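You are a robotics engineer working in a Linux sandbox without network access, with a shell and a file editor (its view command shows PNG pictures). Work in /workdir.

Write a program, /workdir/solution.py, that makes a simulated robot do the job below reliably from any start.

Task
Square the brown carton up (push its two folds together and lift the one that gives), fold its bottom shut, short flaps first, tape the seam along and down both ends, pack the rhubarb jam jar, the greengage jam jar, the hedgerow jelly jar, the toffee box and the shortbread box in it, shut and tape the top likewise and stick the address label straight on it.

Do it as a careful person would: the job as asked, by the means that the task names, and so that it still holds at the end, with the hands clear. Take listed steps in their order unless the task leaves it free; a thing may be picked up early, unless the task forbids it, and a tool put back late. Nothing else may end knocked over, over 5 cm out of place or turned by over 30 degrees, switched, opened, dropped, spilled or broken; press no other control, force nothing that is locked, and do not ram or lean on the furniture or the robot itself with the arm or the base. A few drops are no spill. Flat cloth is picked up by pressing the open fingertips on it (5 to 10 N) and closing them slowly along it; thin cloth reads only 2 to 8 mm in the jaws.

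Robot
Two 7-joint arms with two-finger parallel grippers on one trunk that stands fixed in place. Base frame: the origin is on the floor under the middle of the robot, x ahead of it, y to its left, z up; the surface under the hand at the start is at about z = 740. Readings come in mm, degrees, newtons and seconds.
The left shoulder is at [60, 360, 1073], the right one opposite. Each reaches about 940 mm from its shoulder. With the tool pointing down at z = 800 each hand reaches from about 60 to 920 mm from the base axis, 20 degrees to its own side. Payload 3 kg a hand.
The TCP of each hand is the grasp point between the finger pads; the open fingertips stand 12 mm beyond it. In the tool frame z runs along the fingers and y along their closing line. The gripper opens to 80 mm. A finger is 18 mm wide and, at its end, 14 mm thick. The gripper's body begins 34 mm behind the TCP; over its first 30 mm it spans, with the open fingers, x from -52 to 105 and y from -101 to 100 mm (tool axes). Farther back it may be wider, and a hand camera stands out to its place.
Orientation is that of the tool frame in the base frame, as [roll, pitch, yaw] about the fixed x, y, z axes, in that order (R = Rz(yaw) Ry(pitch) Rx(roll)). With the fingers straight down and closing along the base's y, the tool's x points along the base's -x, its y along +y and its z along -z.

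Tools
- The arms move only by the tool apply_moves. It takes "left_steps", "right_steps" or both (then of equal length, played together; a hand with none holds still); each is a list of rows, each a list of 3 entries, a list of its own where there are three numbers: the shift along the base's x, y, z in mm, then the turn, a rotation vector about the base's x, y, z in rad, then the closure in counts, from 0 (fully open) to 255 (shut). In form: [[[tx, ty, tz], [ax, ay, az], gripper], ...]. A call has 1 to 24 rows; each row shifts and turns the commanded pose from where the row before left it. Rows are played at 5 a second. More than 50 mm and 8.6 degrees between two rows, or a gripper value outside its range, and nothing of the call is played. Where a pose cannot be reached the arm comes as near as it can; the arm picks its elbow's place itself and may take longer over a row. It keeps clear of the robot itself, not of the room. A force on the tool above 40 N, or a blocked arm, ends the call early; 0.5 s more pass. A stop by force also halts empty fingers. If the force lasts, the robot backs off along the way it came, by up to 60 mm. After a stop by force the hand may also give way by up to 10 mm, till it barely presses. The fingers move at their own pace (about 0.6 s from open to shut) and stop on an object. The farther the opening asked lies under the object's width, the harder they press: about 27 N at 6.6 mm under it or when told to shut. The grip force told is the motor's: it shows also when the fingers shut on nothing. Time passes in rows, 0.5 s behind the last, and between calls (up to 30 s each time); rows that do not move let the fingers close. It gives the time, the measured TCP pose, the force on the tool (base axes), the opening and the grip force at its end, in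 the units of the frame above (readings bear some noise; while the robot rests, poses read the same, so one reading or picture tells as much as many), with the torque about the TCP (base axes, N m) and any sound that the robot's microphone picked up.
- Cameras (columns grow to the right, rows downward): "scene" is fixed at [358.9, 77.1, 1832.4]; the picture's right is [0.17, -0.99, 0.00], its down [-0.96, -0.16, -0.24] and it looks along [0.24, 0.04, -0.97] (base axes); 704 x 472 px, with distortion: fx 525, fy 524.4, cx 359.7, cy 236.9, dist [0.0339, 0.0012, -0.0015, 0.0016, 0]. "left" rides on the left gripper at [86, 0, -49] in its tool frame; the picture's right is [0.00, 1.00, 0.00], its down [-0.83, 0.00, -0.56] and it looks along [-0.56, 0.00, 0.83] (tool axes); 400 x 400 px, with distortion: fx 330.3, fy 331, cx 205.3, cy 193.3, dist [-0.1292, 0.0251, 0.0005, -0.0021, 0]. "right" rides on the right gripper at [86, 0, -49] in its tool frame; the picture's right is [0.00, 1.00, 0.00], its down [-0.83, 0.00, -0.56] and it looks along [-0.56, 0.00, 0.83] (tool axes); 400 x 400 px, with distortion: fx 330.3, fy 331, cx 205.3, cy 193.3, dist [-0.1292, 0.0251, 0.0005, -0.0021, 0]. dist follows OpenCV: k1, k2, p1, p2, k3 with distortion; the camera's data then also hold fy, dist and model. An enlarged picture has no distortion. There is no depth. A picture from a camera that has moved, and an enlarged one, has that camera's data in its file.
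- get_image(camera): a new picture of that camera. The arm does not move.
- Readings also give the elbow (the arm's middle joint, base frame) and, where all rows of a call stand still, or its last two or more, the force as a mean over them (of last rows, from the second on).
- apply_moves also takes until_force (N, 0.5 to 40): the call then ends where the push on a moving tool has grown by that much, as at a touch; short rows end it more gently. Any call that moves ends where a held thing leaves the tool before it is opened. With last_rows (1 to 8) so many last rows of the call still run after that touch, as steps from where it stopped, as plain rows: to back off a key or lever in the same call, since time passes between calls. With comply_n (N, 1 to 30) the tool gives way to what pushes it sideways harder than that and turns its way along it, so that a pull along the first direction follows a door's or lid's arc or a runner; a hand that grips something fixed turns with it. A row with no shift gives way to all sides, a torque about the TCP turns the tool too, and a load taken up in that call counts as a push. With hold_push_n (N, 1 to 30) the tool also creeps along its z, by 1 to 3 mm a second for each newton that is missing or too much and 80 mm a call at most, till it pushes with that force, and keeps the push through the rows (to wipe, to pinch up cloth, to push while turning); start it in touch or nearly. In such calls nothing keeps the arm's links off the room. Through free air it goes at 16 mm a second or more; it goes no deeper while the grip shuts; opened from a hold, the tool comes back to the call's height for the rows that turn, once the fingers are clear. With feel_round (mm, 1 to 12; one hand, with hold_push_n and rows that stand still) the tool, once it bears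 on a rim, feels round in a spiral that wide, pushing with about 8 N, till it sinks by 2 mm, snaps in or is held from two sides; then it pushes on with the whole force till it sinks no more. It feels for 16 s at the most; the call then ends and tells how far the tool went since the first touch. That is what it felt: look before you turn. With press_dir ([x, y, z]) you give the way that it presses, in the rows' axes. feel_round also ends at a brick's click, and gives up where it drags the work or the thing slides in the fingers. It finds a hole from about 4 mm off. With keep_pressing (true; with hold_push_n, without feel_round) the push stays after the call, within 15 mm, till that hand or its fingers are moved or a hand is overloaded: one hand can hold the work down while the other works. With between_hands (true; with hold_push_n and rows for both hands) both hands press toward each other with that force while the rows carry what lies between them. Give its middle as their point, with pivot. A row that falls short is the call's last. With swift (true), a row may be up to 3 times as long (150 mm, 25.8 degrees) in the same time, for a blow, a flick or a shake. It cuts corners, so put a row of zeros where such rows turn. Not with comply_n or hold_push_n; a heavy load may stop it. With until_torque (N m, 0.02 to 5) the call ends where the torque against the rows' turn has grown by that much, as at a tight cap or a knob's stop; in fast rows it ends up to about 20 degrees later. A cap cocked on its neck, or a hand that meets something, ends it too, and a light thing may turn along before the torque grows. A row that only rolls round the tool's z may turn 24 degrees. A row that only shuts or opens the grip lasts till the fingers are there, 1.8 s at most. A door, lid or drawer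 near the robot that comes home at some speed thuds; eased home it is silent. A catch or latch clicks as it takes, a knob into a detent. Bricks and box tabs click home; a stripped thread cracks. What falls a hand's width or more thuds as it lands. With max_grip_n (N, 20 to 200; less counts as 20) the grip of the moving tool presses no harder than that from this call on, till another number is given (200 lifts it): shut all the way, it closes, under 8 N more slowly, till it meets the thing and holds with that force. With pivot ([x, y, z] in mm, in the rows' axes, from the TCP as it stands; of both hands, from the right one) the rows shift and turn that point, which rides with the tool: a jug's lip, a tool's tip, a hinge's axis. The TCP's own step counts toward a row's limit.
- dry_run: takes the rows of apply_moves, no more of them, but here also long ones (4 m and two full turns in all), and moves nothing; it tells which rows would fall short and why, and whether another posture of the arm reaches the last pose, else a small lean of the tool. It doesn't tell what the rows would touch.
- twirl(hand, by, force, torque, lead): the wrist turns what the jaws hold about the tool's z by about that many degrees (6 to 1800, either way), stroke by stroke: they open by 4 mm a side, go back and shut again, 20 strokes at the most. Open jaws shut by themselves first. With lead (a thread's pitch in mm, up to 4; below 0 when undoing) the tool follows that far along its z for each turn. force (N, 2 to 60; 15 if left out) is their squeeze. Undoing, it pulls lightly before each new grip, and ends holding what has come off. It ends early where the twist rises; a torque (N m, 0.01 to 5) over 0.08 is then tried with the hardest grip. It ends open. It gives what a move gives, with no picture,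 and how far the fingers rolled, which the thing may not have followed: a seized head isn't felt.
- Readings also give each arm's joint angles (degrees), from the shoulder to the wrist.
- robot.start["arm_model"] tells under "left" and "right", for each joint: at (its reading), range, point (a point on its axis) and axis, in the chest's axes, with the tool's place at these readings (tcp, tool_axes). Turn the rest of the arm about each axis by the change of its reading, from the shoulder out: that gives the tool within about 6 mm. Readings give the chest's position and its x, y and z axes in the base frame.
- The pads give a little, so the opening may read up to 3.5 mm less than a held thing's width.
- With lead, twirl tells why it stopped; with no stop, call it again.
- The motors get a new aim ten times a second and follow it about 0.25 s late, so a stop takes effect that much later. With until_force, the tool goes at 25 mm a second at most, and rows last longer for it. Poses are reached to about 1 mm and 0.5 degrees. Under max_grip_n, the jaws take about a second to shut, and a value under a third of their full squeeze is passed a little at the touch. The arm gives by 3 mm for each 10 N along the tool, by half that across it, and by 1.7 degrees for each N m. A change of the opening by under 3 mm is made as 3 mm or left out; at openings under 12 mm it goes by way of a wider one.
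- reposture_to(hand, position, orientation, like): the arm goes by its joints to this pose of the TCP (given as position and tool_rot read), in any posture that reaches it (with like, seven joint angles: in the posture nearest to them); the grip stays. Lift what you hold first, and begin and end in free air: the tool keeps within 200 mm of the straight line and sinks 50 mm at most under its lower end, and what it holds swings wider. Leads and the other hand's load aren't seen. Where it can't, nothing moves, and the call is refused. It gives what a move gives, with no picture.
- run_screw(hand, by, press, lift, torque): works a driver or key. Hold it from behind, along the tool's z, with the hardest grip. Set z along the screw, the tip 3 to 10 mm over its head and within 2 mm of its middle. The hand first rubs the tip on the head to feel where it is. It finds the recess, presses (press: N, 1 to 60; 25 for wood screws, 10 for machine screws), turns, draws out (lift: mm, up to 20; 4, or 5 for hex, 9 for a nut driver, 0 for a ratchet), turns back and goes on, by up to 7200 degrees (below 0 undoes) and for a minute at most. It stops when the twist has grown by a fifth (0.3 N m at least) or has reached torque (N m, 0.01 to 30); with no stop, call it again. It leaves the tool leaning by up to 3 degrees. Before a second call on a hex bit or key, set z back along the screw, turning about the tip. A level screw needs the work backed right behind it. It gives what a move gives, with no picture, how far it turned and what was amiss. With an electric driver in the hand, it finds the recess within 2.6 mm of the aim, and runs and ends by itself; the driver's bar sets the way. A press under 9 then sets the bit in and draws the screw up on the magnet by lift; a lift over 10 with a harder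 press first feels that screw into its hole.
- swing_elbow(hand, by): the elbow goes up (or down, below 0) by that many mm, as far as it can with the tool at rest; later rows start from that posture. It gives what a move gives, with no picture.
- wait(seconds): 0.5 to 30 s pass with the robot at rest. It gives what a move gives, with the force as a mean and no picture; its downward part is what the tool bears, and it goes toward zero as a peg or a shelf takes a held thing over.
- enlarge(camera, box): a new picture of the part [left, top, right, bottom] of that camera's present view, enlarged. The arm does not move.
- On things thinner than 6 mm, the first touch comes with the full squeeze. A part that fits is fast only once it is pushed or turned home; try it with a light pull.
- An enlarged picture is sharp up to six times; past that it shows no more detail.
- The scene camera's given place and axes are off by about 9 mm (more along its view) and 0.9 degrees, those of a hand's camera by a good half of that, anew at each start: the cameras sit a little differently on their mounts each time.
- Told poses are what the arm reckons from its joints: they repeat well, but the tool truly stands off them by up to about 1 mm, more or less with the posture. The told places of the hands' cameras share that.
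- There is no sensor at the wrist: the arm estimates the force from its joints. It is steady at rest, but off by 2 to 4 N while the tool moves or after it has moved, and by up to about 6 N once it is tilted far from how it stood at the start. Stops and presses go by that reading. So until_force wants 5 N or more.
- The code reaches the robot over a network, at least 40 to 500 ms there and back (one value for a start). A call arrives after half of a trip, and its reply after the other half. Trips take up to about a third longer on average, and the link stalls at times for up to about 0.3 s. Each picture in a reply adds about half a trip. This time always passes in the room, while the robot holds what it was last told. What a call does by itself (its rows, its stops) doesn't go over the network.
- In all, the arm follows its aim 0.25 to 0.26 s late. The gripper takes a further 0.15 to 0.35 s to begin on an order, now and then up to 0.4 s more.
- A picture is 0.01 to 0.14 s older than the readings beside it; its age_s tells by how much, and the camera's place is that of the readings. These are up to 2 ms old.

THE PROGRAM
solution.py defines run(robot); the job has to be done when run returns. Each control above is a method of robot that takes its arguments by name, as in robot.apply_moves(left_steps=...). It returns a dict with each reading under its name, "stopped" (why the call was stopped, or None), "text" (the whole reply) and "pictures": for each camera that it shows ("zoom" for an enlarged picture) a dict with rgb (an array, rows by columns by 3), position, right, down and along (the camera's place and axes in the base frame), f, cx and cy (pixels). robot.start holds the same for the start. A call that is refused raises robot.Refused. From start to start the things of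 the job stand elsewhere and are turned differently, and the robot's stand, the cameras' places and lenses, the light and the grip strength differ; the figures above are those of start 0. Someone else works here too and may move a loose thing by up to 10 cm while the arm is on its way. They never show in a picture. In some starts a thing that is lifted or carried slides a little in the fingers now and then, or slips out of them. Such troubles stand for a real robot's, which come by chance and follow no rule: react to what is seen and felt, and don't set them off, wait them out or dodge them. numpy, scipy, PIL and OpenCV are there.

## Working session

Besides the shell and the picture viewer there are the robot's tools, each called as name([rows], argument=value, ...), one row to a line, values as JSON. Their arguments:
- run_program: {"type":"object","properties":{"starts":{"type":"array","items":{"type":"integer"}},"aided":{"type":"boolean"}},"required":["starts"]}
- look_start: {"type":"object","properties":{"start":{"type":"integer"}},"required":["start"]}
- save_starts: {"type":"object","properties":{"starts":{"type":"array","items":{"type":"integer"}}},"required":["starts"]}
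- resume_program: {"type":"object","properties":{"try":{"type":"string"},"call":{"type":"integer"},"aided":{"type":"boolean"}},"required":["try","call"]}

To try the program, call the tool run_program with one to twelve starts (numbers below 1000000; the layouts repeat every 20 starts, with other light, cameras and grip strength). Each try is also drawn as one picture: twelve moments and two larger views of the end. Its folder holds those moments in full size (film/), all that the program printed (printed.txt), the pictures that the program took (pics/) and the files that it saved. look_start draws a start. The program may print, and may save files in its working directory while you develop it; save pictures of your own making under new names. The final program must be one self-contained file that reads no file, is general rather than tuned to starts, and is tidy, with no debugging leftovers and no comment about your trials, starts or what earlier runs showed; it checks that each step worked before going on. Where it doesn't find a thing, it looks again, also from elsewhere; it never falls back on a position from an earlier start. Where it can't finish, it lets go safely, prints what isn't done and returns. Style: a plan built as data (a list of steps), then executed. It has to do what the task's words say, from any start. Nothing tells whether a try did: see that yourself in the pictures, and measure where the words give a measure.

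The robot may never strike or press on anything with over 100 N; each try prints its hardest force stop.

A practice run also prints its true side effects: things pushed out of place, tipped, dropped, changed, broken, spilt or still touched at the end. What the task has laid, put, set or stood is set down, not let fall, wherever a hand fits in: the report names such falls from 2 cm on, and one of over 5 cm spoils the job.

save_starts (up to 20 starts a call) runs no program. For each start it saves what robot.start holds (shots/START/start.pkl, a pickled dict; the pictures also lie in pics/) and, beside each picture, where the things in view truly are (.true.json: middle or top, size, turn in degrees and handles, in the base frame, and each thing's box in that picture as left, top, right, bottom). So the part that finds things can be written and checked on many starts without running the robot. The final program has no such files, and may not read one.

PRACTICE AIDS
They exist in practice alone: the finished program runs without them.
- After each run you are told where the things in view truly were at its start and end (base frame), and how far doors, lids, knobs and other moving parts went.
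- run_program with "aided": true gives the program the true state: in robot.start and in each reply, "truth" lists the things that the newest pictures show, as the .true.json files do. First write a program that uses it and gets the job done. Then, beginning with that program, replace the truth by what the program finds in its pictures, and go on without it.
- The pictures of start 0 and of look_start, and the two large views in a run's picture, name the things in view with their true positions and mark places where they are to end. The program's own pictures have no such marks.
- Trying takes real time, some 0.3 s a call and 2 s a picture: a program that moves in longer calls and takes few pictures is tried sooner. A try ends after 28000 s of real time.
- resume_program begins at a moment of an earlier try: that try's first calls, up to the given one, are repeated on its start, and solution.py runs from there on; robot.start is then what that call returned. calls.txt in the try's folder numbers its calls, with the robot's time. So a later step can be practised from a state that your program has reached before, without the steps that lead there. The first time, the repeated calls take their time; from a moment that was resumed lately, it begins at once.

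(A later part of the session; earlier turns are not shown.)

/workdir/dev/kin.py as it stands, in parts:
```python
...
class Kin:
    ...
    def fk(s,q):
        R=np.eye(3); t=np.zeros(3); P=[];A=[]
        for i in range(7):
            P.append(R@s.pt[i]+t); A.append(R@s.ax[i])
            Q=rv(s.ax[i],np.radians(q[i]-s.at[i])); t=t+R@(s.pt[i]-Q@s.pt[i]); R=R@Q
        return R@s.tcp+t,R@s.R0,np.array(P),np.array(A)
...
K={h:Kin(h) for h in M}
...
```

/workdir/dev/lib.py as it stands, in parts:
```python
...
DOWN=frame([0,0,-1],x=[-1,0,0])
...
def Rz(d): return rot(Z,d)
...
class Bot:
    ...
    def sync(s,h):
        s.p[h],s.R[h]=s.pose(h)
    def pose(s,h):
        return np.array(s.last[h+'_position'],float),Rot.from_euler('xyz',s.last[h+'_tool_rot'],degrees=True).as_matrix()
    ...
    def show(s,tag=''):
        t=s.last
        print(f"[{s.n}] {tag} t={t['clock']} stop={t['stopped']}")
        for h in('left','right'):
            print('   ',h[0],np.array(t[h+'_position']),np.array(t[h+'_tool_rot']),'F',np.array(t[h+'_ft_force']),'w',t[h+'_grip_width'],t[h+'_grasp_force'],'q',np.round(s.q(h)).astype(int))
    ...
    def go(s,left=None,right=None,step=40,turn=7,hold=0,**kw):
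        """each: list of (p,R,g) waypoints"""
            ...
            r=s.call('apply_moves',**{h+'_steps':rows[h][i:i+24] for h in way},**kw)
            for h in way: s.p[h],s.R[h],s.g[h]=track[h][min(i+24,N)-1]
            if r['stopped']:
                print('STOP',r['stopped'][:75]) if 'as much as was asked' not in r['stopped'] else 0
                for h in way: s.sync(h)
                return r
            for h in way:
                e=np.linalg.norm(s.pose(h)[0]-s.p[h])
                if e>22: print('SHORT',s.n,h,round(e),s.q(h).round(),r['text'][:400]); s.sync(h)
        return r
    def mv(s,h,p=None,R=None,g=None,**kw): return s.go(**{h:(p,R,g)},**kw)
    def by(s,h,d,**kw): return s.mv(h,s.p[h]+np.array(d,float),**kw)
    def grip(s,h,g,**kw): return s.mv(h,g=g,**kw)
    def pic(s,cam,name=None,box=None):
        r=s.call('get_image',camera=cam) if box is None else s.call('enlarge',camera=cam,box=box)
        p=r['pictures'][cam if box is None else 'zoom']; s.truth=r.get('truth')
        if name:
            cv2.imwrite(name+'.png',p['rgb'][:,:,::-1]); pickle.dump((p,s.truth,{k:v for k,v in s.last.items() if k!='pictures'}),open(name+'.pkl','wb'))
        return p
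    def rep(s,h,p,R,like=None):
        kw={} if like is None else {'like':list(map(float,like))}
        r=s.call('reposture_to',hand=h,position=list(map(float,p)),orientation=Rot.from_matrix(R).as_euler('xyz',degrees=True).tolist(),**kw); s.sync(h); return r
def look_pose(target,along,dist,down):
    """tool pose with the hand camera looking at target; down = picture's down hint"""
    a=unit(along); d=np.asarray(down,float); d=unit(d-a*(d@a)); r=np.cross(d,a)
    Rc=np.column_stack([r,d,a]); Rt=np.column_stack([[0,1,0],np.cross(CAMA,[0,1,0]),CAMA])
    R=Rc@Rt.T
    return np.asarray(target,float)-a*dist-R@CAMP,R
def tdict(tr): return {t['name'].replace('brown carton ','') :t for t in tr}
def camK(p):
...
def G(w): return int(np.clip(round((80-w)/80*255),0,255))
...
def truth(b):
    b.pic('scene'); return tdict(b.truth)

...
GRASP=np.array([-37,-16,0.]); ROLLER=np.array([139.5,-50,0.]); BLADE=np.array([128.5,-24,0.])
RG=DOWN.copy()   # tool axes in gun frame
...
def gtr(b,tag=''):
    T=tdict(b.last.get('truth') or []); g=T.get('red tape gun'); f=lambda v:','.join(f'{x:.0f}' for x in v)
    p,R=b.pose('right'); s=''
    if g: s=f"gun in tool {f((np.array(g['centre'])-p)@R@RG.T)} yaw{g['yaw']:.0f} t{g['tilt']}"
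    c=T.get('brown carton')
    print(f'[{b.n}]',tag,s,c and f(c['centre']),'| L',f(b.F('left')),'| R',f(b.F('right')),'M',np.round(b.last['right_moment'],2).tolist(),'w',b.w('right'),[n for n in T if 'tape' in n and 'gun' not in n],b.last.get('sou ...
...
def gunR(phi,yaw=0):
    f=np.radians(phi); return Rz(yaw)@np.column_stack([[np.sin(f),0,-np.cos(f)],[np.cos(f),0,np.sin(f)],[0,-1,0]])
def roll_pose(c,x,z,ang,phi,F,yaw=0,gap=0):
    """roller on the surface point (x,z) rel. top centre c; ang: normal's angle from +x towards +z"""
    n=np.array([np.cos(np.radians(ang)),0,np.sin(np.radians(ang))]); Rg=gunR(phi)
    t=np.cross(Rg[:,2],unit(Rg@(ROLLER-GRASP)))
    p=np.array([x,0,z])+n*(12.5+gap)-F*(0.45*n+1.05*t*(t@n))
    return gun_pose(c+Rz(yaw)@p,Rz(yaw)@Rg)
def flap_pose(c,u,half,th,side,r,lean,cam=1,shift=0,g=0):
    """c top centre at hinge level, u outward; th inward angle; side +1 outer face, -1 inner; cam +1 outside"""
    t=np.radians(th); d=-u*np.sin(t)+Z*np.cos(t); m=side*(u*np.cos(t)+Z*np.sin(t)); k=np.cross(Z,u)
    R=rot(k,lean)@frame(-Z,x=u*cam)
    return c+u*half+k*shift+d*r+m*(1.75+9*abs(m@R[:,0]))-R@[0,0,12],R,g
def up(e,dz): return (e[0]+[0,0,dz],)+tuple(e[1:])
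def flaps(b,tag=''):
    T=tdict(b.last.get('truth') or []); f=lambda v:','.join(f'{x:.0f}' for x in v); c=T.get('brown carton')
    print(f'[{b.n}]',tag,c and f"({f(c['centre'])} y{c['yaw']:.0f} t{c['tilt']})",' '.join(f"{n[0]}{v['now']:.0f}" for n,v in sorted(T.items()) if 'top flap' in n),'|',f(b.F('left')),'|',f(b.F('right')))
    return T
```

View /workdir/view/out.png

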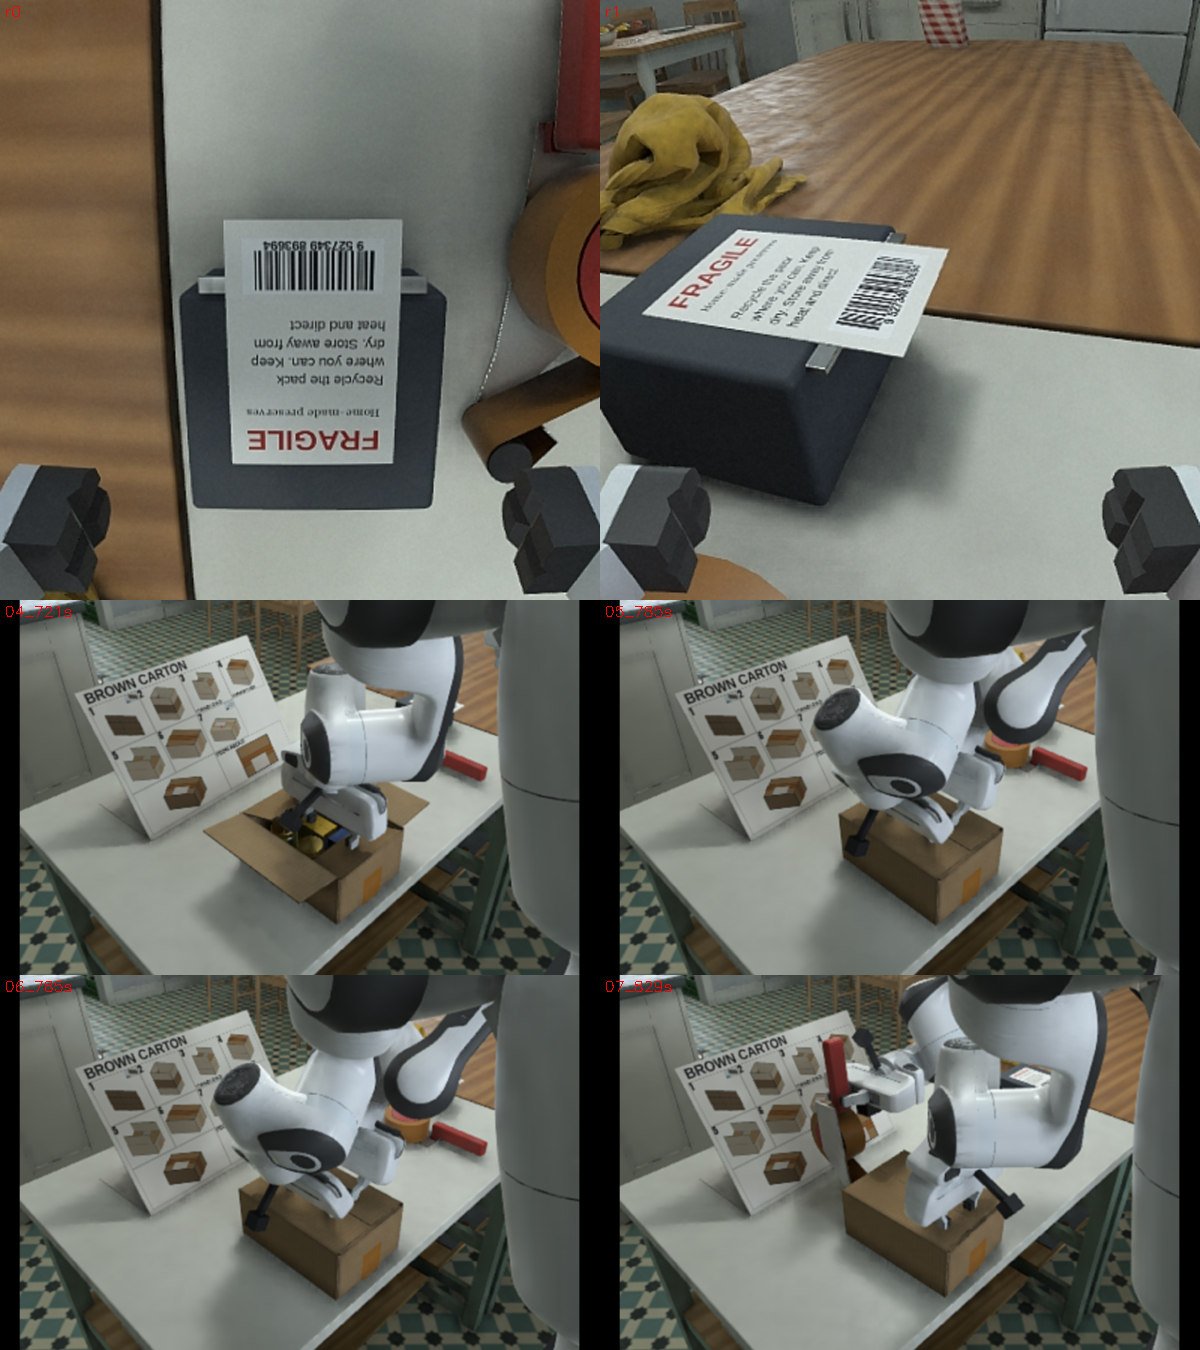

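```bash
cd /workdir
cat > solution.py <<'E'
import sys; sys.path.insert(0,'/workdir/dev')
from lib import *
def run(robot):
    b=Bot(robot); b.g['left']=b.g['right']=0
    c=np.array([548,107.7,843.]); Q=Rz(.4); L=Q@X; W=Q@Y; cs=c-4*Z
    p=cs+W*45+Z*15.5; b.p['left']=p-4*Z
    fl=lambda t:flap_pose(c,W,81.7,t,1,np.interp(t,[-60,0],[68,58]),np.interp(t,[-80,-20],[50,27]),shift=-50); fr=lambda t:flap_pose(c,-W,81.7,t,1,np.interp(t,[-60,0],[68,58]),np.interp(t,[-80,-20],[50,27]),shift=50)
    out=lambda e,u,d,dz:(e[0]+u*d+Z*dz,)+e[1:]
    b.go(right=[(np.array([480,-150,1020.]),Rz(90)@DOWN),out(fr(-105),-W,35,130),out(fr(-105),-W,35,0),fr(-105)])
    b.go(right=[fr(t) for t in range(-90,61,15)],step=12); flaps(b,60)
    b.go(left=[(p+Z*60+W*20,),out(fl(-105),W,35,110),out(fl(-105),W,35,0),fl(-105)],right=[fr(60),fr(75),fr(94)],step=20); flaps(b,'left under')
    b.go(left=[fl(t) for t in range(-90,91,15)],step=12); flaps(b,90)
    b.go(left=[fl(t) for t in (60,30,0)]+[up(fl(0),60)],step=20); flaps(b,'rest')
    def astride(th,r=57):
        t=np.radians(th); return c+Q@[-85,81.7-r*np.sin(t)+1.75*np.cos(t)-25,r*np.cos(t)+1.75*np.sin(t)+12],Q@DOWN,G(50)
    b.go(left=[up(astride(-15),60),astride(-15)]); b.go(left=[astride(t) for t in range(0,91,15)],step=10,hold=2); flaps(b,'astride')
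    b.go(left=up(astride(90),-6),step=3,hold=2); flaps(b,'press'); b.show()
    b.go(right=[out(fr(90),-W,30,80),([520,-200,1050],Rz(90)@DOWN)]); T=flaps(b,'right off')
    b.rep('right',[520,-330,1050],DOWN,[0,0,0,130,0,50,0])
    T=truth(b); t=T['brown carton']; yaw=t['yaw']; c=np.array(t['centre'])-Rz(yaw)@[0,81.7,0]; c[2]=845; print('c',c,yaw)
    g=np.array([616,-311,769.]); Rg=Rz(-1); p=g+Rg@GRASP
    b.go(right=[([p[0],p[1],830],Rg@RG,0),(p,)]); b.grip('right',255); gtr(b,'grip')
    P=lambda *a,**k: roll_pose(c,*a,yaw=yaw,**k); F=6
    b.go(right=[(p+[0,0,100],),([600,-280,1020],gunR(90)@RG),([720,-120,1060],gunR(20)@RG),P(118.5,40,0,-5,0,gap=20),P(118.5,-58,0,-5,0,gap=15)],step=30,turn=6,hold=2); gtr(b,'at')
    b.go(right=[P(118.5,-58,0,-5,0,gap=-20)],step=2,until_force=5); gtr(b,'touch'); print(b.pose('right')[0]-P(118.5,-58,0,-5,0)[0],b.last['stopped'])
    b.go(right=[P(118.5,-58,0,-5,F)],step=4,hold=2); gtr(b,'wall')
    b.go(right=[P(118.5,-8,0,-5,F)],step=6,hold=2); gtr(b,'up')
    b.go(right=[P(118.5,-4,0,-5,0,gap=1)]+[P(118.5,0,a,-3,0,gap=2) for a in (0,30,60,90)]+[P(113,0,90,0,0,gap=5)],step=4,hold=2); gtr(b,'corner')
    b.go(right=[P(113,0,90,0,0,gap=-10)],step=1,until_force=5); gtr(b,'touch'); print(b.pose('right')[0]-P(113,0,90,0,0)[0])
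    b.go(right=[P(113,0,90,0,10),P(50,0,90,0,10)],step=6,hold=2); gtr(b,'top')
    b.go(left=[(c+[-85,0,30],),(c+[-85,0,90],),(c+[-120,220,130],)],step=10); flaps(b,'left off')
    b.go(right=[P(-30,0,90,20,10)],step=8,hold=2); gtr(b,'top')
    b.go(right=[P(-105,0,90,62,F)],step=8,turn=3,hold=2); gtr(b,'top')
    b.go(left=[(c+[80,140,130],DOWN),(c+[88,0,80],),(c+[88,0,22],)]); b.mv('left',c+[88,0,7],step=4,hold=2); flaps(b,'left on')
    b.go(right=[P(-114,0,90,65,F),P(-115,0,115,68,4),P(-117,-2,140,70,1),P(-118.5,-4,160,72,0,gap=1),P(-118.5,-6,180,75,0,gap=1.5)],step=4,hold=2); gtr(b,'corner')
    b.go(right=[P(-118.5,-10,180,75,0,gap=4)],step=4,hold=2)
    b.go(right=[P(-118.5,-10,180,75,0,gap=-10)],step=1,until_force=5); gtr(b,'touch'); print(b.pose('right')[0]-P(-118.5,-10,180,75,0)[0])
    b.go(right=[P(-118.5,-12,180,75,F),P(-118.5,-58,180,72,F)],step=6,hold=2); gtr(b,'down')
    b.go(right=[P(-118.5,-58,180,42,F)],step=6,turn=2,hold=2); gtr(b,'cut'); print([l for l in b.last['text'].split('\n') if 'hear' in l])
    b.go(right=[P(-118.5,-58,180,42,0,gap=35)],step=6,hold=2)
    b.go(right=[P(-118.5,-20,180,60,0,gap=60),P(-118.5,100,180,60,0,gap=60)],step=10,hold=2); gtr(b,'away')
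    b.by('left',[0,0,60],step=10)
    b.go(right=[([400,-150,1040],gunR(90)@RG),([560,-320,950],Rg@RG),(p+[0,0,40],)],step=30,turn=6); gtr(b)
    b.mv('right',p+[0,0,1],step=8); gtr(b); b.grip('right',0); b.by('right',[0,0,200]); gtr(b)
    b.go(left=look_pose(c,[0,0,-1],330,[1,0,0])); b.pic('left','l0')
E
```

```text
(no output)
```

resume_program(try="037_start3", call=216, aided=true)

```text
start 3: the program ran to its end; ended at 871 s after 47 calls; force stops 0; side effects: parcel on the floor; gift rhubarb on the floor; gift hedgerow on the floor; gift toffee on the floor; gift shortbread on the floor; gift greengage broken; picture: runs/039_start3/film.png
truly, at the start (base frame, mm): brown carton middle [604.0, 57.0, 742.0], turned -76.0 degrees; rhubarb jam jar middle [482.0, 299.0, 771.0], turned -50.0 degrees; brown carton inside top [560.0, 46.0, 823.0], turned -76.0 degrees; greengage jam jar middle [597.0, 236.0, 771.0], turned 162.0 degrees; hedgerow jelly jar middle [454.0, 211.0, 771.0], turned 11.0 degrees; toffee box middle [644.0, 324.0, 770.0], turned 15.0 degrees; shortbread box middle [739.0, 379.0, 767.0], turned -131.0 degrees; address label middle [685.0, -470.0, 815.0], turned -90.0 degrees; brown carton back bottom flap middle [554.0, -120.0, 751.0], turned to 0.0 degrees (shut 90.0, open 0.0); brown carton back wall middle [642.0, -98.0, 751.0], turned to 178.0 degrees (shut 90.0, open 0.0); brown carton left top flap middle [680.0, 112.0, 748.0], turned to 0.0 degrees (shut 90.0, open 0.0); brown carton left wall middle [595.0, 91.0, 748.0], turned to 2.0 degrees (shut 90.0, open 0.0); red tape gun middle [615.0, -311.0, 769.0], turned -1.0 degrees; brown carton front bottom flap middle [515.0, 35.0, 742.0], turned to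 0.0 degrees (shut 90.0, open 0.0); brown carton left bottom flap middle [510.0, 70.0, 748.0], turned to 0.0 degrees (shut 90.0, open 0.0); brown carton front top flap middle [692.0, 79.0, 742.0], turned to 0.0 degrees (shut 90.0, open 0.0)
truly, at the end (base frame, mm): greengage jam jar middle [-8229.0, -702.0, -60009.0], turned 18.0 degrees; address label middle [685.0, -470.0, 815.0], turned -90.0 degrees; red tape gun middle [622.0, -311.0, 769.0], turned -1.0 degrees; label feeder middle [711.0, -470.0, 777.0], turned -90.0 degrees; carton leaflet middle [931.0, 85.0, 873.0], turned -87.0 degrees
truly, parts that move: brown carton back bottom flap turns from 90 (shut) to 0 (open) degrees: 0 at the start, 0 to 90 on the way, 90 at the end; brown carton back wall turns from 90 (shut) to 0 (open) degrees: 178 at the start, 90.1 to 178 on the way, 90.1 at the end; brown carton left top flap turns from 90 (shut) to 0 (open) degrees: 0 at the start, -27.6 to 110.7 on the way, 104 at the end; brown carton left wall turns from 90 (shut) to 0 (open) degrees: 2 at the start, 2 to 89.9 on the way, 89.9 at the end; brown carton front bottom flap turns from 90 (shut) to 0 (open) degrees: 0 at the start, 0 to 90 on the way, 90 at the end; brown carton left bottom flap turns from 90 (shut) to 0 (open) degrees: 0 at the start, 0 to 89.7 on the way, 89.7 at the end; brown carton front top flap turns from 90 (shut) to 0 (open) degrees: 0 at the start, -83.8 to 87.3 on the way, 6.1 at the end; brown carton right top flap turns from 90 (shut) to 0 (open) degrees: -27.4 at the start, -46 to 106.9 on the way, -5.6 at the end
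| -2,-0,6
[12]  t=767.4 stop=None
    l [480.9 182.7 969.7] [-177.3    3.8  167.8] F [2.2 0.2 1.2] w 49.9 0.0 q [-42 -19  65 145  29  43 -11]
    r [598.8  77.7 859. ] [-180.    27.   -89.8] F [-2.3 -0.4  6.4] w 80.1 0.0 q [ 35  36   2 103  42  31 -88]
[13] right off (548,189,792 y0 t90) b30 f19 l84 r86 | 1,0,1 | -2,-0,0
c [548.  107.3 845. ] 0.0
[17] grip gun in tool 37,16,-1 yaw-1 t0 548,189,792 | L 1,1,1 | R -3,-2,3 M [0.28, 0.08, 0.04] w 21.8 [] 
[19] at gun in tool 36,18,-1 yaw-178 t90 548,189,792 | L 2,0,-0 | R -3,2,-4 M [0.17, -0.02, -0.35] w 21.8 [] 
[20] touch gun in tool 35,18,-1 yaw177 t90 535,190,792 | L 2,0,-0 | R -0,1,-4 M [0.29, -0.51, -0.44] w 21.8 [] 
[-18.4  -0.1  -1. ] None
[21] wall gun in tool 35,18,-0 yaw177 t90 535,190,792 | L 2,0,-0 | R -3,2,-4 M [0.19, -0.11, -0.42] w 21.8 [] 
[22] up gun in tool 35,18,-0 yaw177 t90 535,190,792 | L 2,0,-0 | R -4,0,-5 M [0.27, 0.04, -0.51] w 21.8 [] 
[23] corner gun in tool 35,17,-0 yaw17 t90 535,190,792 | L 2,0,-0 | R -3,2,-4 M [0.19, -0.04, -0.35] w 21.8 [] 
[24] touch gun in tool 35,18,-1 yaw17 t90 535,190,792 | L 2,0,-0 | R -3,1,-3 M [-0.01, -0.08, -0.42] w 21.8 [] 
[ 0.5 -0.1 -9.8]
[25] top gun in tool 35,18,-0 yaw16 t90 535,190,792 | L 2,0,-0 | R -3,1,-2 M [0.06, 0.05, -0.34] w 21.8 [] 
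[27] left off (528,192,792 y4 t90) b24 f19 l84 r92 | 1,-1,2 | -2,2,-3
[28] top gun in tool 35,19,2 yaw-13 t86 528,192,792 | L 1,-0,1 | R -2,0,-3 M [0.12, 0.07, -0.29] w 21.8 [] 
[30] top gun in tool 36,19,1 yaw-5 t88 481,187,792 | L 2,-0,1 | R -0,1,-3 M [0.19, -0.16, -0.17] w 21.8 [] 
[32] left on (481,187,792 y-5 t90) b23 f19 l89 r83 | 2,1,2 | -2,2,-4
[33] corner gun in tool 38,18,2 yaw-5 t89 481,187,792 | L 1,-0,1 | R -2,1,-2 M [0.19, -0.23, -0.22] w 21.8 [] 
[35] touch gun in tool 37,19,2 yaw-5 t89 481,187,792 | L 1,-0,1 | R -2,2,-2 M [0.16, -0.14, -0.34] w 21.8 [] 
[11.2 -0.5 -0.3]
[36] down gun in tool 37,22,1 yaw-5 t90 479,187,795 | L 1,-0,1 | R 0,1,7 M [0.32, -1.47, -0.5] w 23.9 [] 
[37] cut gun in tool 34,27,2 yaw-6 t87 490,188,794 | L 1,-0,1 | R -7,0,1 M [0.29, -1.3, -0.83] w 26.3 [] 
[]
[39] away gun in tool 42,17,-1 yaw-3 t88 331,188,729 | L 1,-0,0 | R -5,1,-3 M [0.26, 0.22, -0.42] w 22.9 [] 
[42]  gun in tool 42,16,-0 yaw0 t2 332,188,728 | L 1,-0,1 | R -2,-1,-3 M [0.02, 0.13, 0.04] w 21.8 [] 
[43]  gun in tool 42,16,-0 yaw0 t2 332,188,728 | L 1,-0,0 | R 0,-2,-1 M [0.15, 0.23, -0.09] w 21.8 [] 
[45]  gun in tool 43,16,-200 yaw-1 t0 505,195,119 | L 2,0,0 | R -1,-1,-1 M [0.03, -0.08, -0.06] w 79.8 []
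```

```bash
cd /workdir; head -20 runs/039_start3/printed.txt | cut -c1-700
```

```text
[3] 60 (548,189,792 y0 t90) b59 f-84 l91 r91 | 1,-0,4 | -1,-4,2
[4] left under (548,189,792 y0 t90) b90 f-84 l90 r90 | 2,-1,0 | -2,-0,6
[6] 90 (548,189,792 y0 t90) b90 f87 l90 r90 | 0,-1,7 | -3,-2,7
[7] rest (548,189,792 y0 t90) b90 f19 l90 r90 | 1,-2,0 | -2,-0,6
SHORT 8 left 63 [-42. -19.  65. 145.  29.  43. -11.] clock: 755.0
left_position: [480.8, 182.8, 969.7]
left_tool_rot: [-177.4, 3.8, 167.9]
left_ft_force: [2.1, 0.3, 1.1]
left_moment: [0.03, 0.08, 0.06]
left_grip_width: 49.9
left_grasp_force: 0.0
left_joint angles: [-41.7, -19.3, 65.0, 144.9, 29.1, 42.8, -11.0]
left_elbow: [55.9, 257.1, 1383.0]
left hand out of reach, approached as far as the arm can: row 13 (row 13: the arm would meet the other arm;
SHORT 9 left 137 [-42. -19.  65. 145.  29.  43. -11.] clock: 755.7
left_position: [480.9, 182.7, 969.8]
left_tool_rot: [-177.3, 3.8, 167.8]
left_ft_force: [2.0, 0.3, 1.2]
left_moment: [0.03, 0.07, 0.06]
left_grip_width: 49.9
```

```bash
cd /workdir; grep -m1 -A3 "out of reach" runs/039_start3/printed.txt | cut -c1-600; cat >> dev/kin.py <<'E'
def skeleton(h,q):
    p,R,P,A=K[h].fk(q); w=p-R[:,2]*210
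    sh=P[1]; el=P[3]; wr=P[5]
    return {'up':(sh,el),'fore':(el,wr),'w6':(wr-A[5]*40,wr+A[5]*40),'w7':(w-R[:,2]*50,p-R[:,2]*100),'body':(p-R[:,2]*65-R[:,1]*75,p-R[:,2]*65+R[:,1]*75)}
def armdist(ql,qr):
    a,b=skeleton('left',ql),skeleton('right',qr); t=np.linspace(0,1,25)[:,None]; o=[]
    for n,(p,q) in a.items():
        for m,(r,s) in b.items():
            o.append((round(float(np.linalg.norm((p+(q-p)*t)[:,None]-(r+(s-r)*t)[None],axis=2).min())),n,m))
    return sorted(o)[:5]
E
python - <<'E'
import sys; sys.path.insert(0,'/workdir/dev')
from lib import *; from kin import *
for n,l,r in [('blk',[-42,-19,65,145,29,43,-11],[35,36,2,103,42,31,-88]),('blk',[-120,-32,138,102,27,64,-173],[22,24,30,116,-34,39,74]),('ok',[-123,-40,143,105,33,57,-177],[25,33,25,114,-42,34,80]),('ok',[6,19,16,131,-12,31,-58],[6,36,35,116,12,18,-68]),('ok tape',[-5,13,34,142,-16,28,43],[5,62,30,69,83,59,55]),('ok tape2',[1,33,24,109,-20,42,36],[6,32,41,147,132,70,-81]),('blk',[-120,-72,96,83,70,88,118],[9,-6,38,141,-3,38,48])]:
    print(n,armdist(l,r),K['left'].fk(l)[2][3],K['right'].fk(r)[2][3])
print(K['left'].rng.T,K['right'].rng.T)
for h in K: print(K[h].fk([0,0,0,90,0,90,0]))
E
```

```text
left hand out of reach, approached as far as the arm can: row 13 (row 13: the arm would meet the other arm;
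SHORT 9 left 137 [-42. -19.  65. 145.  29.  43. -11.] clock: 755.7
left_position: [480.9, 182.7, 969.8]
left_tool_rot: [-177.3, 3.8, 167.8]
blk [(117, 'body', 'w6'), (147, 'body', 'fore'), (151, 'body', 'body'), (181, 'w7', 'w6'), (182, 'body', 'w7')] [  58.1  257.7 1383.1] [ 265.1 -212.9 1280.2]
blk [(62, 'fore', 'w7'), (147, 'fore', 'w6'), (147, 'w6', 'w6'), (153, 'w6', 'w7'), (158, 'fore', 'fore')] [ 217.5  197.6 1308.5] [ 224.2 -249.2 1332.6]
ok [(55, 'fore', 'w7'), (121, 'w6', 'w6'), (128, 'fore', 'w6'), (132, 'w6', 'w7'), (143, 'fore', 'fore')] [ 239.7  174.4 1272.7] [ 258.  -229.2 1297.3]
ok [(108, 'body', 'body'), (113, 'w7', 'body'), (124, 'w7', 'w7'), (129, 'body', 'w7'), (181, 'w6', 'w6')] [ 234.5  318.8 1346. ] [ 294.1 -287.8 1288.9]
ok tape [(204, 'body', 'body'), (213, 'w7', 'body'), (235, 'body', 'w6'), (257, 'body', 'fore'), (278, 'body', 'w7')] [ 201.2  326.  1365.5] [ 367.7 -291.7 1158.3]
ok tape2 [(285, 'w6', 'body'), (309, 'fore', 'body'), (330, 'w6', 'w6'), (338, 'body', 'w6'), (342, 'body', 'body')] [ 294.7  322.3 1297. ] [ 273.4 -283.2 1308. ]
blk [(151, 'fore', 'body'), (163, 'fore', 'w7'), (175, 'up', 'w7'), (177, 'up', 'body'), (190, 'fore', 'w6')] [ 282.6  138.5 1162.5] [  83.3 -304.9 1394.1]
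[[-164.  -99. -164.    6. -164.  -33. -209.]
 [ 164.   99.  164.  174.  164.  179.  119.]] [[-164.  -99. -164.    6. -164.  -33. -209.]
 [ 164.   99.  164.  174.  164.  179.  119.]]
(array([ 614.5,  360. , 1264.6]), array([[-1.,  0.,  0.],
       [ 0.,  1., -0.],
       [-0., -0., -1.]]), array([[  60. ,  360. , 1073. ],
       [  60. ,  360. , 1073. ],
       [  60. ,  360. , 1389. ],
       [ 142.5,  360. , 1389. ],
       [ 526.5,  360. , 1471.5],
       [ 526.5,  360. , 1471.5],
       [ 614.5,  359.9, 1364.6]]), array([[ 0.,  0., -1.],
       [ 0.,  1.,  0.],
       [ 0.,  0., -1.],
       [ 0.,  1., -0.],
       [-1.,  0., -0.],
       [ 0.,  1.,  0.],
       [-0.,  0.,  1.]]))
(array([ 614.5, -360. , 1264.6]), array([[-1., -0.,  0.],
       [-0.,  1.,  0.],
       [-0.,  0., -1.]]), array([[  60. , -360. , 1073. ],
       [  60. , -360. , 1073. ],
       [  60. , -359.9, 1389. ],
       [ 142.4, -360. , 1389. ],
       [ 526.5, -360. , 1471.6],
       [ 526.5, -360. , 1471.6],
       [ 614.4, -359.9, 1364.6]]), array([[ 0.,  0.,  1.],
       [ 0.,  1.,  0.],
       [-0., -0.,  1.],
       [-0.,  1., -0.],
       [ 1.,  0.,  0.],
       [-0.,  1.,  0.],
       [ 0.,  0., -1.]]))
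```

```bash
cd /workdir
python - <<'E'
s=open('/workdir/dev/lib.py').read()
s=s.replace("r['text'][:400]); s.sync(h)","[l[:300] for l in r['text'].split('\\n') if 'reach' in l]); raise SystemExit")
open('/workdir/dev/lib.py','w').write(s)
s=open('/workdir/solution.py').read()
s=s.replace("np.interp(t,[-80,-20],[50,27]),shift=50)","50,shift=40)").replace("np.interp(t,[-80,-20],[50,27]),shift=-50)","np.interp(t,[-80,-20],[50,30]),shift=-40)")
a=s.index("    b.go(left=[fl(t) for t in (60,30,0)]"); e=s.index("    b.go(left=up(astride(90),-6)")
s=s[:a]+'''    def astride(th):
        r=np.interp(th,[45,90],[55,42]); t=np.radians(th); return c+Q@[-85,81.7-r*np.sin(t)+1.75*np.cos(t)-40,r*np.cos(t)+1.75*np.sin(t)+12],Q@DOWN,0
    b.go(left=[fl(t) for t in (60,30,0)]+[out(fl(0),W,60,40),out(astride(0),W,100,45),up(astride(0),45),astride(0)],step=20); flaps(b,'rest'); b.show()
    b.go(left=[astride(t) for t in range(0,91,15)],step=10,hold=2); flaps(b,'astride'); b.grip('left',G(50))
'''+s[e:].replace("up(astride(90),-6)","(astride(90)[0]-6*Z,)")
open('/workdir/solution.py','w').write(s)
E
```

```text
(no output)
```

resume_program(try="037_start3", call=216, aided=true)

```text
start 3: the program ran to its end; ended at 861 s after 46 calls; force stops 0; side effects: parcel on the floor; gift rhubarb on the floor; gift toffee on the floor; gift hedgerow broken; parcel back top is still touched; picture: runs/040_start3/film.png
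truly, at the start (base frame, mm): brown carton middle [604.0, 57.0, 742.0], turned -76.0 degrees; rhubarb jam jar middle [482.0, 299.0, 771.0], turned -50.0 degrees; brown carton inside top [560.0, 46.0, 823.0], turned -76.0 degrees; greengage jam jar middle [597.0, 236.0, 771.0], turned 162.0 degrees; hedgerow jelly jar middle [454.0, 211.0, 771.0], turned 11.0 degrees; toffee box middle [644.0, 324.0, 770.0], turned 15.0 degrees; shortbread box middle [739.0, 379.0, 767.0], turned -131.0 degrees; address label middle [685.0, -470.0, 815.0], turned -90.0 degrees; brown carton back bottom flap middle [554.0, -120.0, 751.0], turned to 0.0 degrees (shut 90.0, open 0.0); brown carton back wall middle [642.0, -98.0, 751.0], turned to 178.0 degrees (shut 90.0, open 0.0); brown carton left top flap middle [680.0, 112.0, 748.0], turned to 0.0 degrees (shut 90.0, open 0.0); brown carton left wall middle [595.0, 91.0, 748.0], turned to 2.0 degrees (shut 90.0, open 0.0); red tape gun middle [615.0, -311.0, 769.0], turned -1.0 degrees; brown carton front bottom flap middle [515.0, 35.0, 742.0], turned to 0.0 degrees (shut 90.0, open 0.0); brown carton left bottom flap middle [510.0, 70.0, 748.0], turned to 0.0 degrees (shut 90.0, open 0.0); brown carton front top flap middle [692.0, 79.0, 742.0], turned to 0.0 degrees (shut 90.0, open 0.0)
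truly, at the end (base frame, mm): address label middle [685.0, -470.0, 815.0], turned -90.0 degrees; red tape gun middle [619.0, -313.0, 769.0], turned -1.0 degrees; label feeder middle [711.0, -470.0, 777.0], turned -90.0 degrees; carton leaflet middle [931.0, 85.0, 873.0], turned -87.0 degrees
truly, parts that move: brown carton back bottom flap turns from 90 (shut) to 0 (open) degrees: 0 at the start, 0 to 90 on the way, 90 at the end; brown carton back wall turns from 90 (shut) to 0 (open) degrees: 178 at the start, 90.6 to 178 on the way, 90.6 at the end; brown carton left top flap turns from 90 (shut) to 0 (open) degrees: 0 at the start, 0 to 91.3 on the way, 89.7 at the end; brown carton left wall turns from 90 (shut) to 0 (open) degrees: 2 at the start, 2 to 89.4 on the way, 89.4 at the end; brown carton front bottom flap turns from 90 (shut) to 0 (open) degrees: 0 at the start, 0 to 90 on the way, 90 at the end; brown carton left bottom flap turns from 90 (shut) to 0 (open) degrees: 0 at the start, 0 to 89.7 on the way, 89.7 at the end; brown carton front top flap turns from 90 (shut) to 0 (open) degrees: 0 at the start, -83.7 to 90.3 on the way, 89.6 at the end; brown carton right top flap turns from 90 (shut) to 0 (open) degrees: 91 at the start, 89.7 to 91.1 on the way, 89.7 at the end
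5.4 858.4] [-180.    50.2  -89.8] F [-3.   1.4  3.7] w 80.1 0.0 q [  23   36   13  106   79   34 -126]
[12] right off (547,187,792 y2 t90) b90 f90 l90 r90 | -4,3,20 | 0,-1,0
c [549.9 105.3 845. ] 2.0
[16] grip gun in tool 37,17,-1 yaw-1 t0 547,187,792 | L -3,4,20 | R -1,-1,1 M [-0.04, -0.28, 0.03] w 21.8 [] 
[18] at gun in tool 35,18,-1 yaw178 t90 547,187,792 | L -2,2,19 | R -4,1,-3 M [-0.03, -0.1, -0.46] w 21.8 [] 
[19] touch gun in tool 35,18,-1 yaw177 t90 547,187,792 | L -1,2,8 | R -2,1,-3 M [0.08, -0.35, -0.44] w 21.8 [] 
[-6.  -1.7 -1.7] stopped in row 13 (right hand): the force on the tool changed by as much as was asked; the commanded pose now lies on the row's line, as far along as the tool got
[20] wall gun in tool 35,18,-1 yaw174 t91 547,187,792 | L -1,1,7 | R 3,0,-4 M [0.07, -1.07, -0.41] w 21.8 [] 
[21] up gun in tool 35,18,-1 yaw178 t90 547,187,792 | L -1,1,7 | R 2,3,-6 M [0.33, -1.11, -0.39] w 21.8 [] 
[22] corner gun in tool 35,18,-1 yaw144 t90 547,187,792 | L -0,1,7 | R -3,2,-4 M [0.32, -0.02, -0.36] w 21.8 [] 
[23] touch gun in tool 36,18,-1 yaw150 t90 547,187,792 | L 1,-1,1 | R -4,2,-2 M [0.2, 0.0, -0.39] w 21.8 [] 
[-0.2  0.9 -0.1]
[24] top gun in tool 35,18,-1 yaw17 t90 488,188,792 | L 1,-1,1 | R -0,2,-3 M [0.27, -0.54, -0.42] w 21.8 [] 
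[26] left off (487,188,792 y-1 t90) b90 f90 l90 r90 | 1,-3,0 | -0,1,-3
[27] top gun in tool 36,19,-1 yaw4 t91 409,188,792 | L 2,-2,0 | R 2,1,-1 M [0.43, -0.77, -0.35] w 21.8 [] 
[29] top gun in tool 39,18,-2 yaw3 t91 213,203,110 | L 1,-1,0 | R -2,1,-4 M [0.16, 0.15, -0.35] w 21.8 [] 
[31] left on (213,203,110 y-169 t86)  | 1,0,2 | -2,2,-2
[32] corner gun in tool 40,19,-2 yaw3 t91 213,203,110 | L 2,-0,1 | R -2,1,-4 M [0.14, 0.15, -0.28] w 21.8 [] 
[34] touch gun in tool 40,19,-1 yaw3 t91 213,203,110 | L 1,-0,1 | R -3,2,-5 M [0.27, 0.09, -0.44] w 21.8 [] 
[ 9.7 -1.8 -0.8]
[35] down gun in tool 40,19,-1 yaw3 t91 213,203,110 | L 2,-1,0 | R -3,2,-4 M [0.13, 0.1, -0.4] w 21.8 [] 
[36] cut gun in tool 38,19,-1 yaw3 t91 213,203,110 | L 1,-0,0 | R -3,1,-5 M [0.32, 0.08, -0.44] w 21.8 [] 
[]
[38] away gun in tool 37,18,-2 yaw3 t91 213,203,110 | L 2,-0,-0 | R -5,2,-5 M [0.28, 0.17, -0.67] w 21.8 [] 
[41]  gun in tool 39,16,-1 yaw-1 t1 213,203,110 | L 0,-0,0 | R -1,-1,-5 M [-0.03, 0.19, -0.04] w 21.8 [] 
[42]  gun in tool 39,16,-1 yaw-1 t0 213,203,110 | L 0,-0,0 | R -1,-2,-3 M [0.05, -0.11, -0.03] w 21.8 [] 
[44]  gun in tool 39,15,-200 yaw-1 t0 213,203,110 | L 1,-1,1 | R -1,-1,-2 M [0.03, -0.02, -0.01] w 79.8 []
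```

```bash
cd /workdir; cut -c1-200 runs/029_start3/printed.txt | head -20;  cut -c1-200 runs/030_start3/printed.txt | head; head -14 runs/040_start3/printed.txt | cut -c1-200; ls runs/040_start3/film
```

```text
[2] wall gun in tool 36,18,-1 yaw175 t90 543,190,871 | L -4,-0,23 | R 3,2,-4 M [0.33, -0.92, -0.32] w 21.8 [] 
[3] up gun in tool 36,18,0 yaw177 t90 543,190,871 | L -4,-0,23 | R 1,2,-5 M [0.21, -0.83, -0.53] w 21.8 [] 
[4] corner gun in tool 36,18,-0 yaw62 t90 543,190,871 | L -4,-0,23 | R -0,2,-1 M [0.23, -0.21, -0.37] w 21.8 [] 
[5] top gun in tool 35,18,0 yaw109 t91 543,190,871 | L -3,-0,22 | R -1,2,7 M [0.17, 0.09, -0.3] w 21.8 [] 
[5]  (543,190,871 y180 t90) Bb90 Bw90 Fb90 Ft0 Lw90 Rb90 Rt0 Rw90 | -3,-0,22 | -1,2,7
[7] left off (543,191,871 y180 t90) Bb90 Bw90 Fb90 Ft1 Lw90 Rb90 Rt0 Rw90 | 2,-2,-0 | -1,2,7
[9] top gun in tool 35,18,-0 yaw2 t91 543,191,871 | L 2,-1,-0 | R -1,2,7 M [0.04, -0.49, -0.24] w 21.8 [] 
[9]  (543,191,871 y180 t90) Bb90 Bw90 Fb90 Ft1 Lw90 Rb90 Rt0 Rw90 | 2,-1,-0 | -1,2,7
[11] top gun in tool 36,20,-1 yaw0 t90 543,191,871 | L 2,-1,0 | R -4,2,0 M [0.25, -0.53, -0.45] w 22.4 [] 
[11]  (543,191,871 y180 t90) Bb90 Bw90 Fb90 Ft1 Lw90 Rb90 Rt0 Rw90 | 2,-1,0 | -4,2,0
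[14] left on (543,190,871 y180 t90) Bb90 Bw90 Fb90 Ft-0 Lw90 Rb90 Rt0 Rw90 | -3,1,19 | -2,1,-1
[15] corner gun in tool 36,19,-1 yaw0 t90 543,190,871 | L -2,1,19 | R -11,2,8 M [0.12, -1.05, -0.55] w 21.8 [] 
[16] down gun in tool 30,27,-1 yaw0 t91 551,191,871 | L 11,1,14 | R -30,-1,22 M [-0.23, -3.33, -1.1] w 26.8 [] 
[16]  t=391.1 stop=None
    l [634.7 111.2 935. ] [-180.     0.9 -179.8] F [11.1  1.  13.6] w 49.9 0.1 q [ 22  22   2 110  -1  47  24]
    r [252.2 110.5 963.9] [ 90.2 -14.6 179.7] F [-29.6  -0.9  22.4] w 26.8 44.3 q [ -5   9  60 155 142  68 -69]
STOP stopped in row 4 (right hand): the force on the tool passed its limit at 40
[18] 60 gun in tool 35,17,-1 yaw0 t90 560,192,871 | L 1,-1,1 | R -4,2,-2 M [0.1, 0.12, -0.46] w 22.6 [] 
[19] 52 gun in tool 35,19,-1 yaw1 t91 560,192,871 | L -0,-1,2 | R -3,1,-4 M [0.16, 0.12, -0.37] w 22.1 [] 
[20] 45 gun in tool 35,18,-1 yaw2 t91 560,192,871 | L -1,-0,3 | R -3,1,-3 M [0.08, 0.12, -0.45] w 22.1 [] 
[1] corner gun in tool 37,19,-1 yaw0 t90 544,189,872 | L -3,0,18 | R -4,2,-5 M [0.34, 0.05, -0.39] w 21.8 [] 
[2] corner gun in tool 37,19,-0 yaw0 t90 545,189,872 | L 1,-1,17 | R -9,2,-2 M [0.17, 0.37, -0.43] w 21.8 [] 
[3] down gun in tool 37,19,-0 yaw0 t90 544,189,872 | L 1,-1,17 | R -11,4,-2 M [0.13, 0.7, -0.37] w 21.8 [] 
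[3]  t=393.6 stop=None
    l [631.9 109.1 935.5] [ 180.     0.4 -179.9] F [ 0.9 -1.1 16.9] w 49.9 0.0 q [ 22  22   2 110  -1  48  24]
    r [255.2 109.3 954.1] [  90.   -19.2 -179.7] F [-10.7   3.9  -1.7] w 21.8 44.0 q [ -6  14  59 154 140  68 -68]
[5] 62 gun in tool 36,19,-0 yaw0 t90 544,189,872 | L 1,-1,18 | R -8,2,-3 M [0.15, 0.9, -0.35] w 21.8 [] 
 []
[6] 54 gun in tool 36,19,-1 yaw0 t90 544,189,872 | L 0,-1,18 | R -8,2,-4 M [0.29, 0.79, -0.54] w 21.8 [] 
 []
[3] 60 (548,189,792 y0 t90) b58 f-84 l91 r91 | 0,-1,4 | -3,-3,2
[4] left under (548,190,792 y0 t90) b90 f-84 l90 r90 | 3,-1,0 | -2,2,5
[6] 90 (548,190,792 y0 t90) b90 f88 l90 r90 | 1,1,7 | -2,1,6
[8] rest (548,190,792 y0 t90) b90 f20 l90 r90 | 1,0,1 | -3,1,5
[8]  t=755.6 stop=None
    l [461.9 150.2 909.9] [ 179.9    0.2 -179.2] F [1.  0.2 1. ] w 79.8 0.0 q [-12   0  40 146   0  34  28]
    r [589.2  75.6 858.5] [-180.    50.2  -89.8] F [-2.6  0.9  5.2] w 80.1 0.0 q [  23   36   13  106   79   34 -126]
[9] astride (548,190,792 y0 t90) b90 f86 l90 r90 | 1,-4,6 | -3,1,4
[11] press (547,187,792 y2 t90) b90 f90 l90 r90 | -2,3,16 | -3,1,4
[11]  t=761.6 stop=None
    l [461.6 107.4 856.4] [ 180.     0.1 -179.3] F [-2.2  2.6 15.8] w 49.7 0.6 q [ -9  14  39 142 -18  28  46]
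    r [588.9  75.4 858.4] [-180.    50.2  -89.8] F [-3.   1.4  3.7] w 80.1 0.0 q [  23   36   13  106   79   34 -126]
[12] right off (547,187,792 y2 t90) b90 f90 l90 r90 | -4,3,20 | 0,-1,0
c [549.9 105.3 845. ] 2.0
00_724s.png
01_724s.png
02_765s.png
03_765s.png
04_767s.png
05_767s.png
06_810s.png
07_810s.png
08_855s.png
09_855s.png
10_861s.png
11_861s.png
```

```bash
cd /workdir
python - <<'E'
s=open('/workdir/solution.py').read()
a=s.index("    p=cs+W*45"); e=s.index("    b.go(right=[out(fr(90)")
s=s[:a]+'''    b.g['left']=G(50); b.p['left']=c+Q@[-85,1.5,7.75]; b.R['left']=Q@DOWN
    fr=lambda t:flap_pose(c,-W,81.7,t,1,58,50,shift=40); b.p['right'],b.R['right'],_=fr(94)
    out=lambda e,u,d,dz:(e[0]+u*d+Z*dz,)+e[1:]
'''+s[e:]
a=s.index("    b.go(right=[P(118.5,-58,0,-5,0,gap=-20)]"); e=s.index("    b.go(right=[P(-118.5,-58,180,42,F)]")
s=s[:a]+'''    def roller():
        p,R=b.pose('right'); return Rz(-yaw)@(p+R@RG.T@(ROLLER-GRASP)-c)
    def go(L,tag,**kw): b.go(right=L,hold=2,**kw); gtr(b,tag); print('    roller',roller())
    print(roller())
    go([P(118.5,-58,0,-5,F)],'wall',step=4)
    go([P(118.5,-8,0,-5,F)],'up',step=6)
    go([P(118.5,-4,0,-5,0,gap=1)]+[P(118.5,0,a,-3,0,gap=2) for a in (0,30,60,90)]+[P(113,0,90,0,0,gap=3)],'corner',step=4)
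    go([P(113,0,90,0,10)],'press',step=4)
    go([P(40,0,90,0,10)],'top',step=6)
    side=flap_pose(c-2*Z,Rz(yaw)@Y,81.7,90,1,18,50)
    b.go(left=[(c+[-85,0,30],),(c+[-85,60,60],),(c+[-40,140,70],Rz(-90)@DOWN,0),up(side,30),up(side,3)],step=20); b.go(left=up(side,-7),step=3,hold=2); flaps(b,'left side'); b.show()
    go([P(-30,0,90,20,10)],'top',step=8)
    go([P(-105,0,90,62,F)],'top',step=8,turn=3)
    go([P(-114,0,90,65,F),P(-115,0,115,68,4),P(-117,-2,140,70,1),P(-118.5,-4,160,72,0,gap=1),P(-118.5,-6,180,75,0,gap=1.5)],'corner',step=4)
    go([P(-118.5,-10,180,75,0,gap=1),P(-118.5,-12,180,75,F)],'wall',step=4)
    go([P(-118.5,-58,180,72,F)],'down',step=6); b.show()
'''+s[e:]
open('/workdir/solution.py','w').write(s)
E
sed -n '225,229p' runs/040_start3/calls.txt
```

```text
225 759.2 s apply_moves
226 760.3 s apply_moves
227 761.6 s apply_moves
228 764.5 s apply_moves
229 767.0 s reposture_to
```

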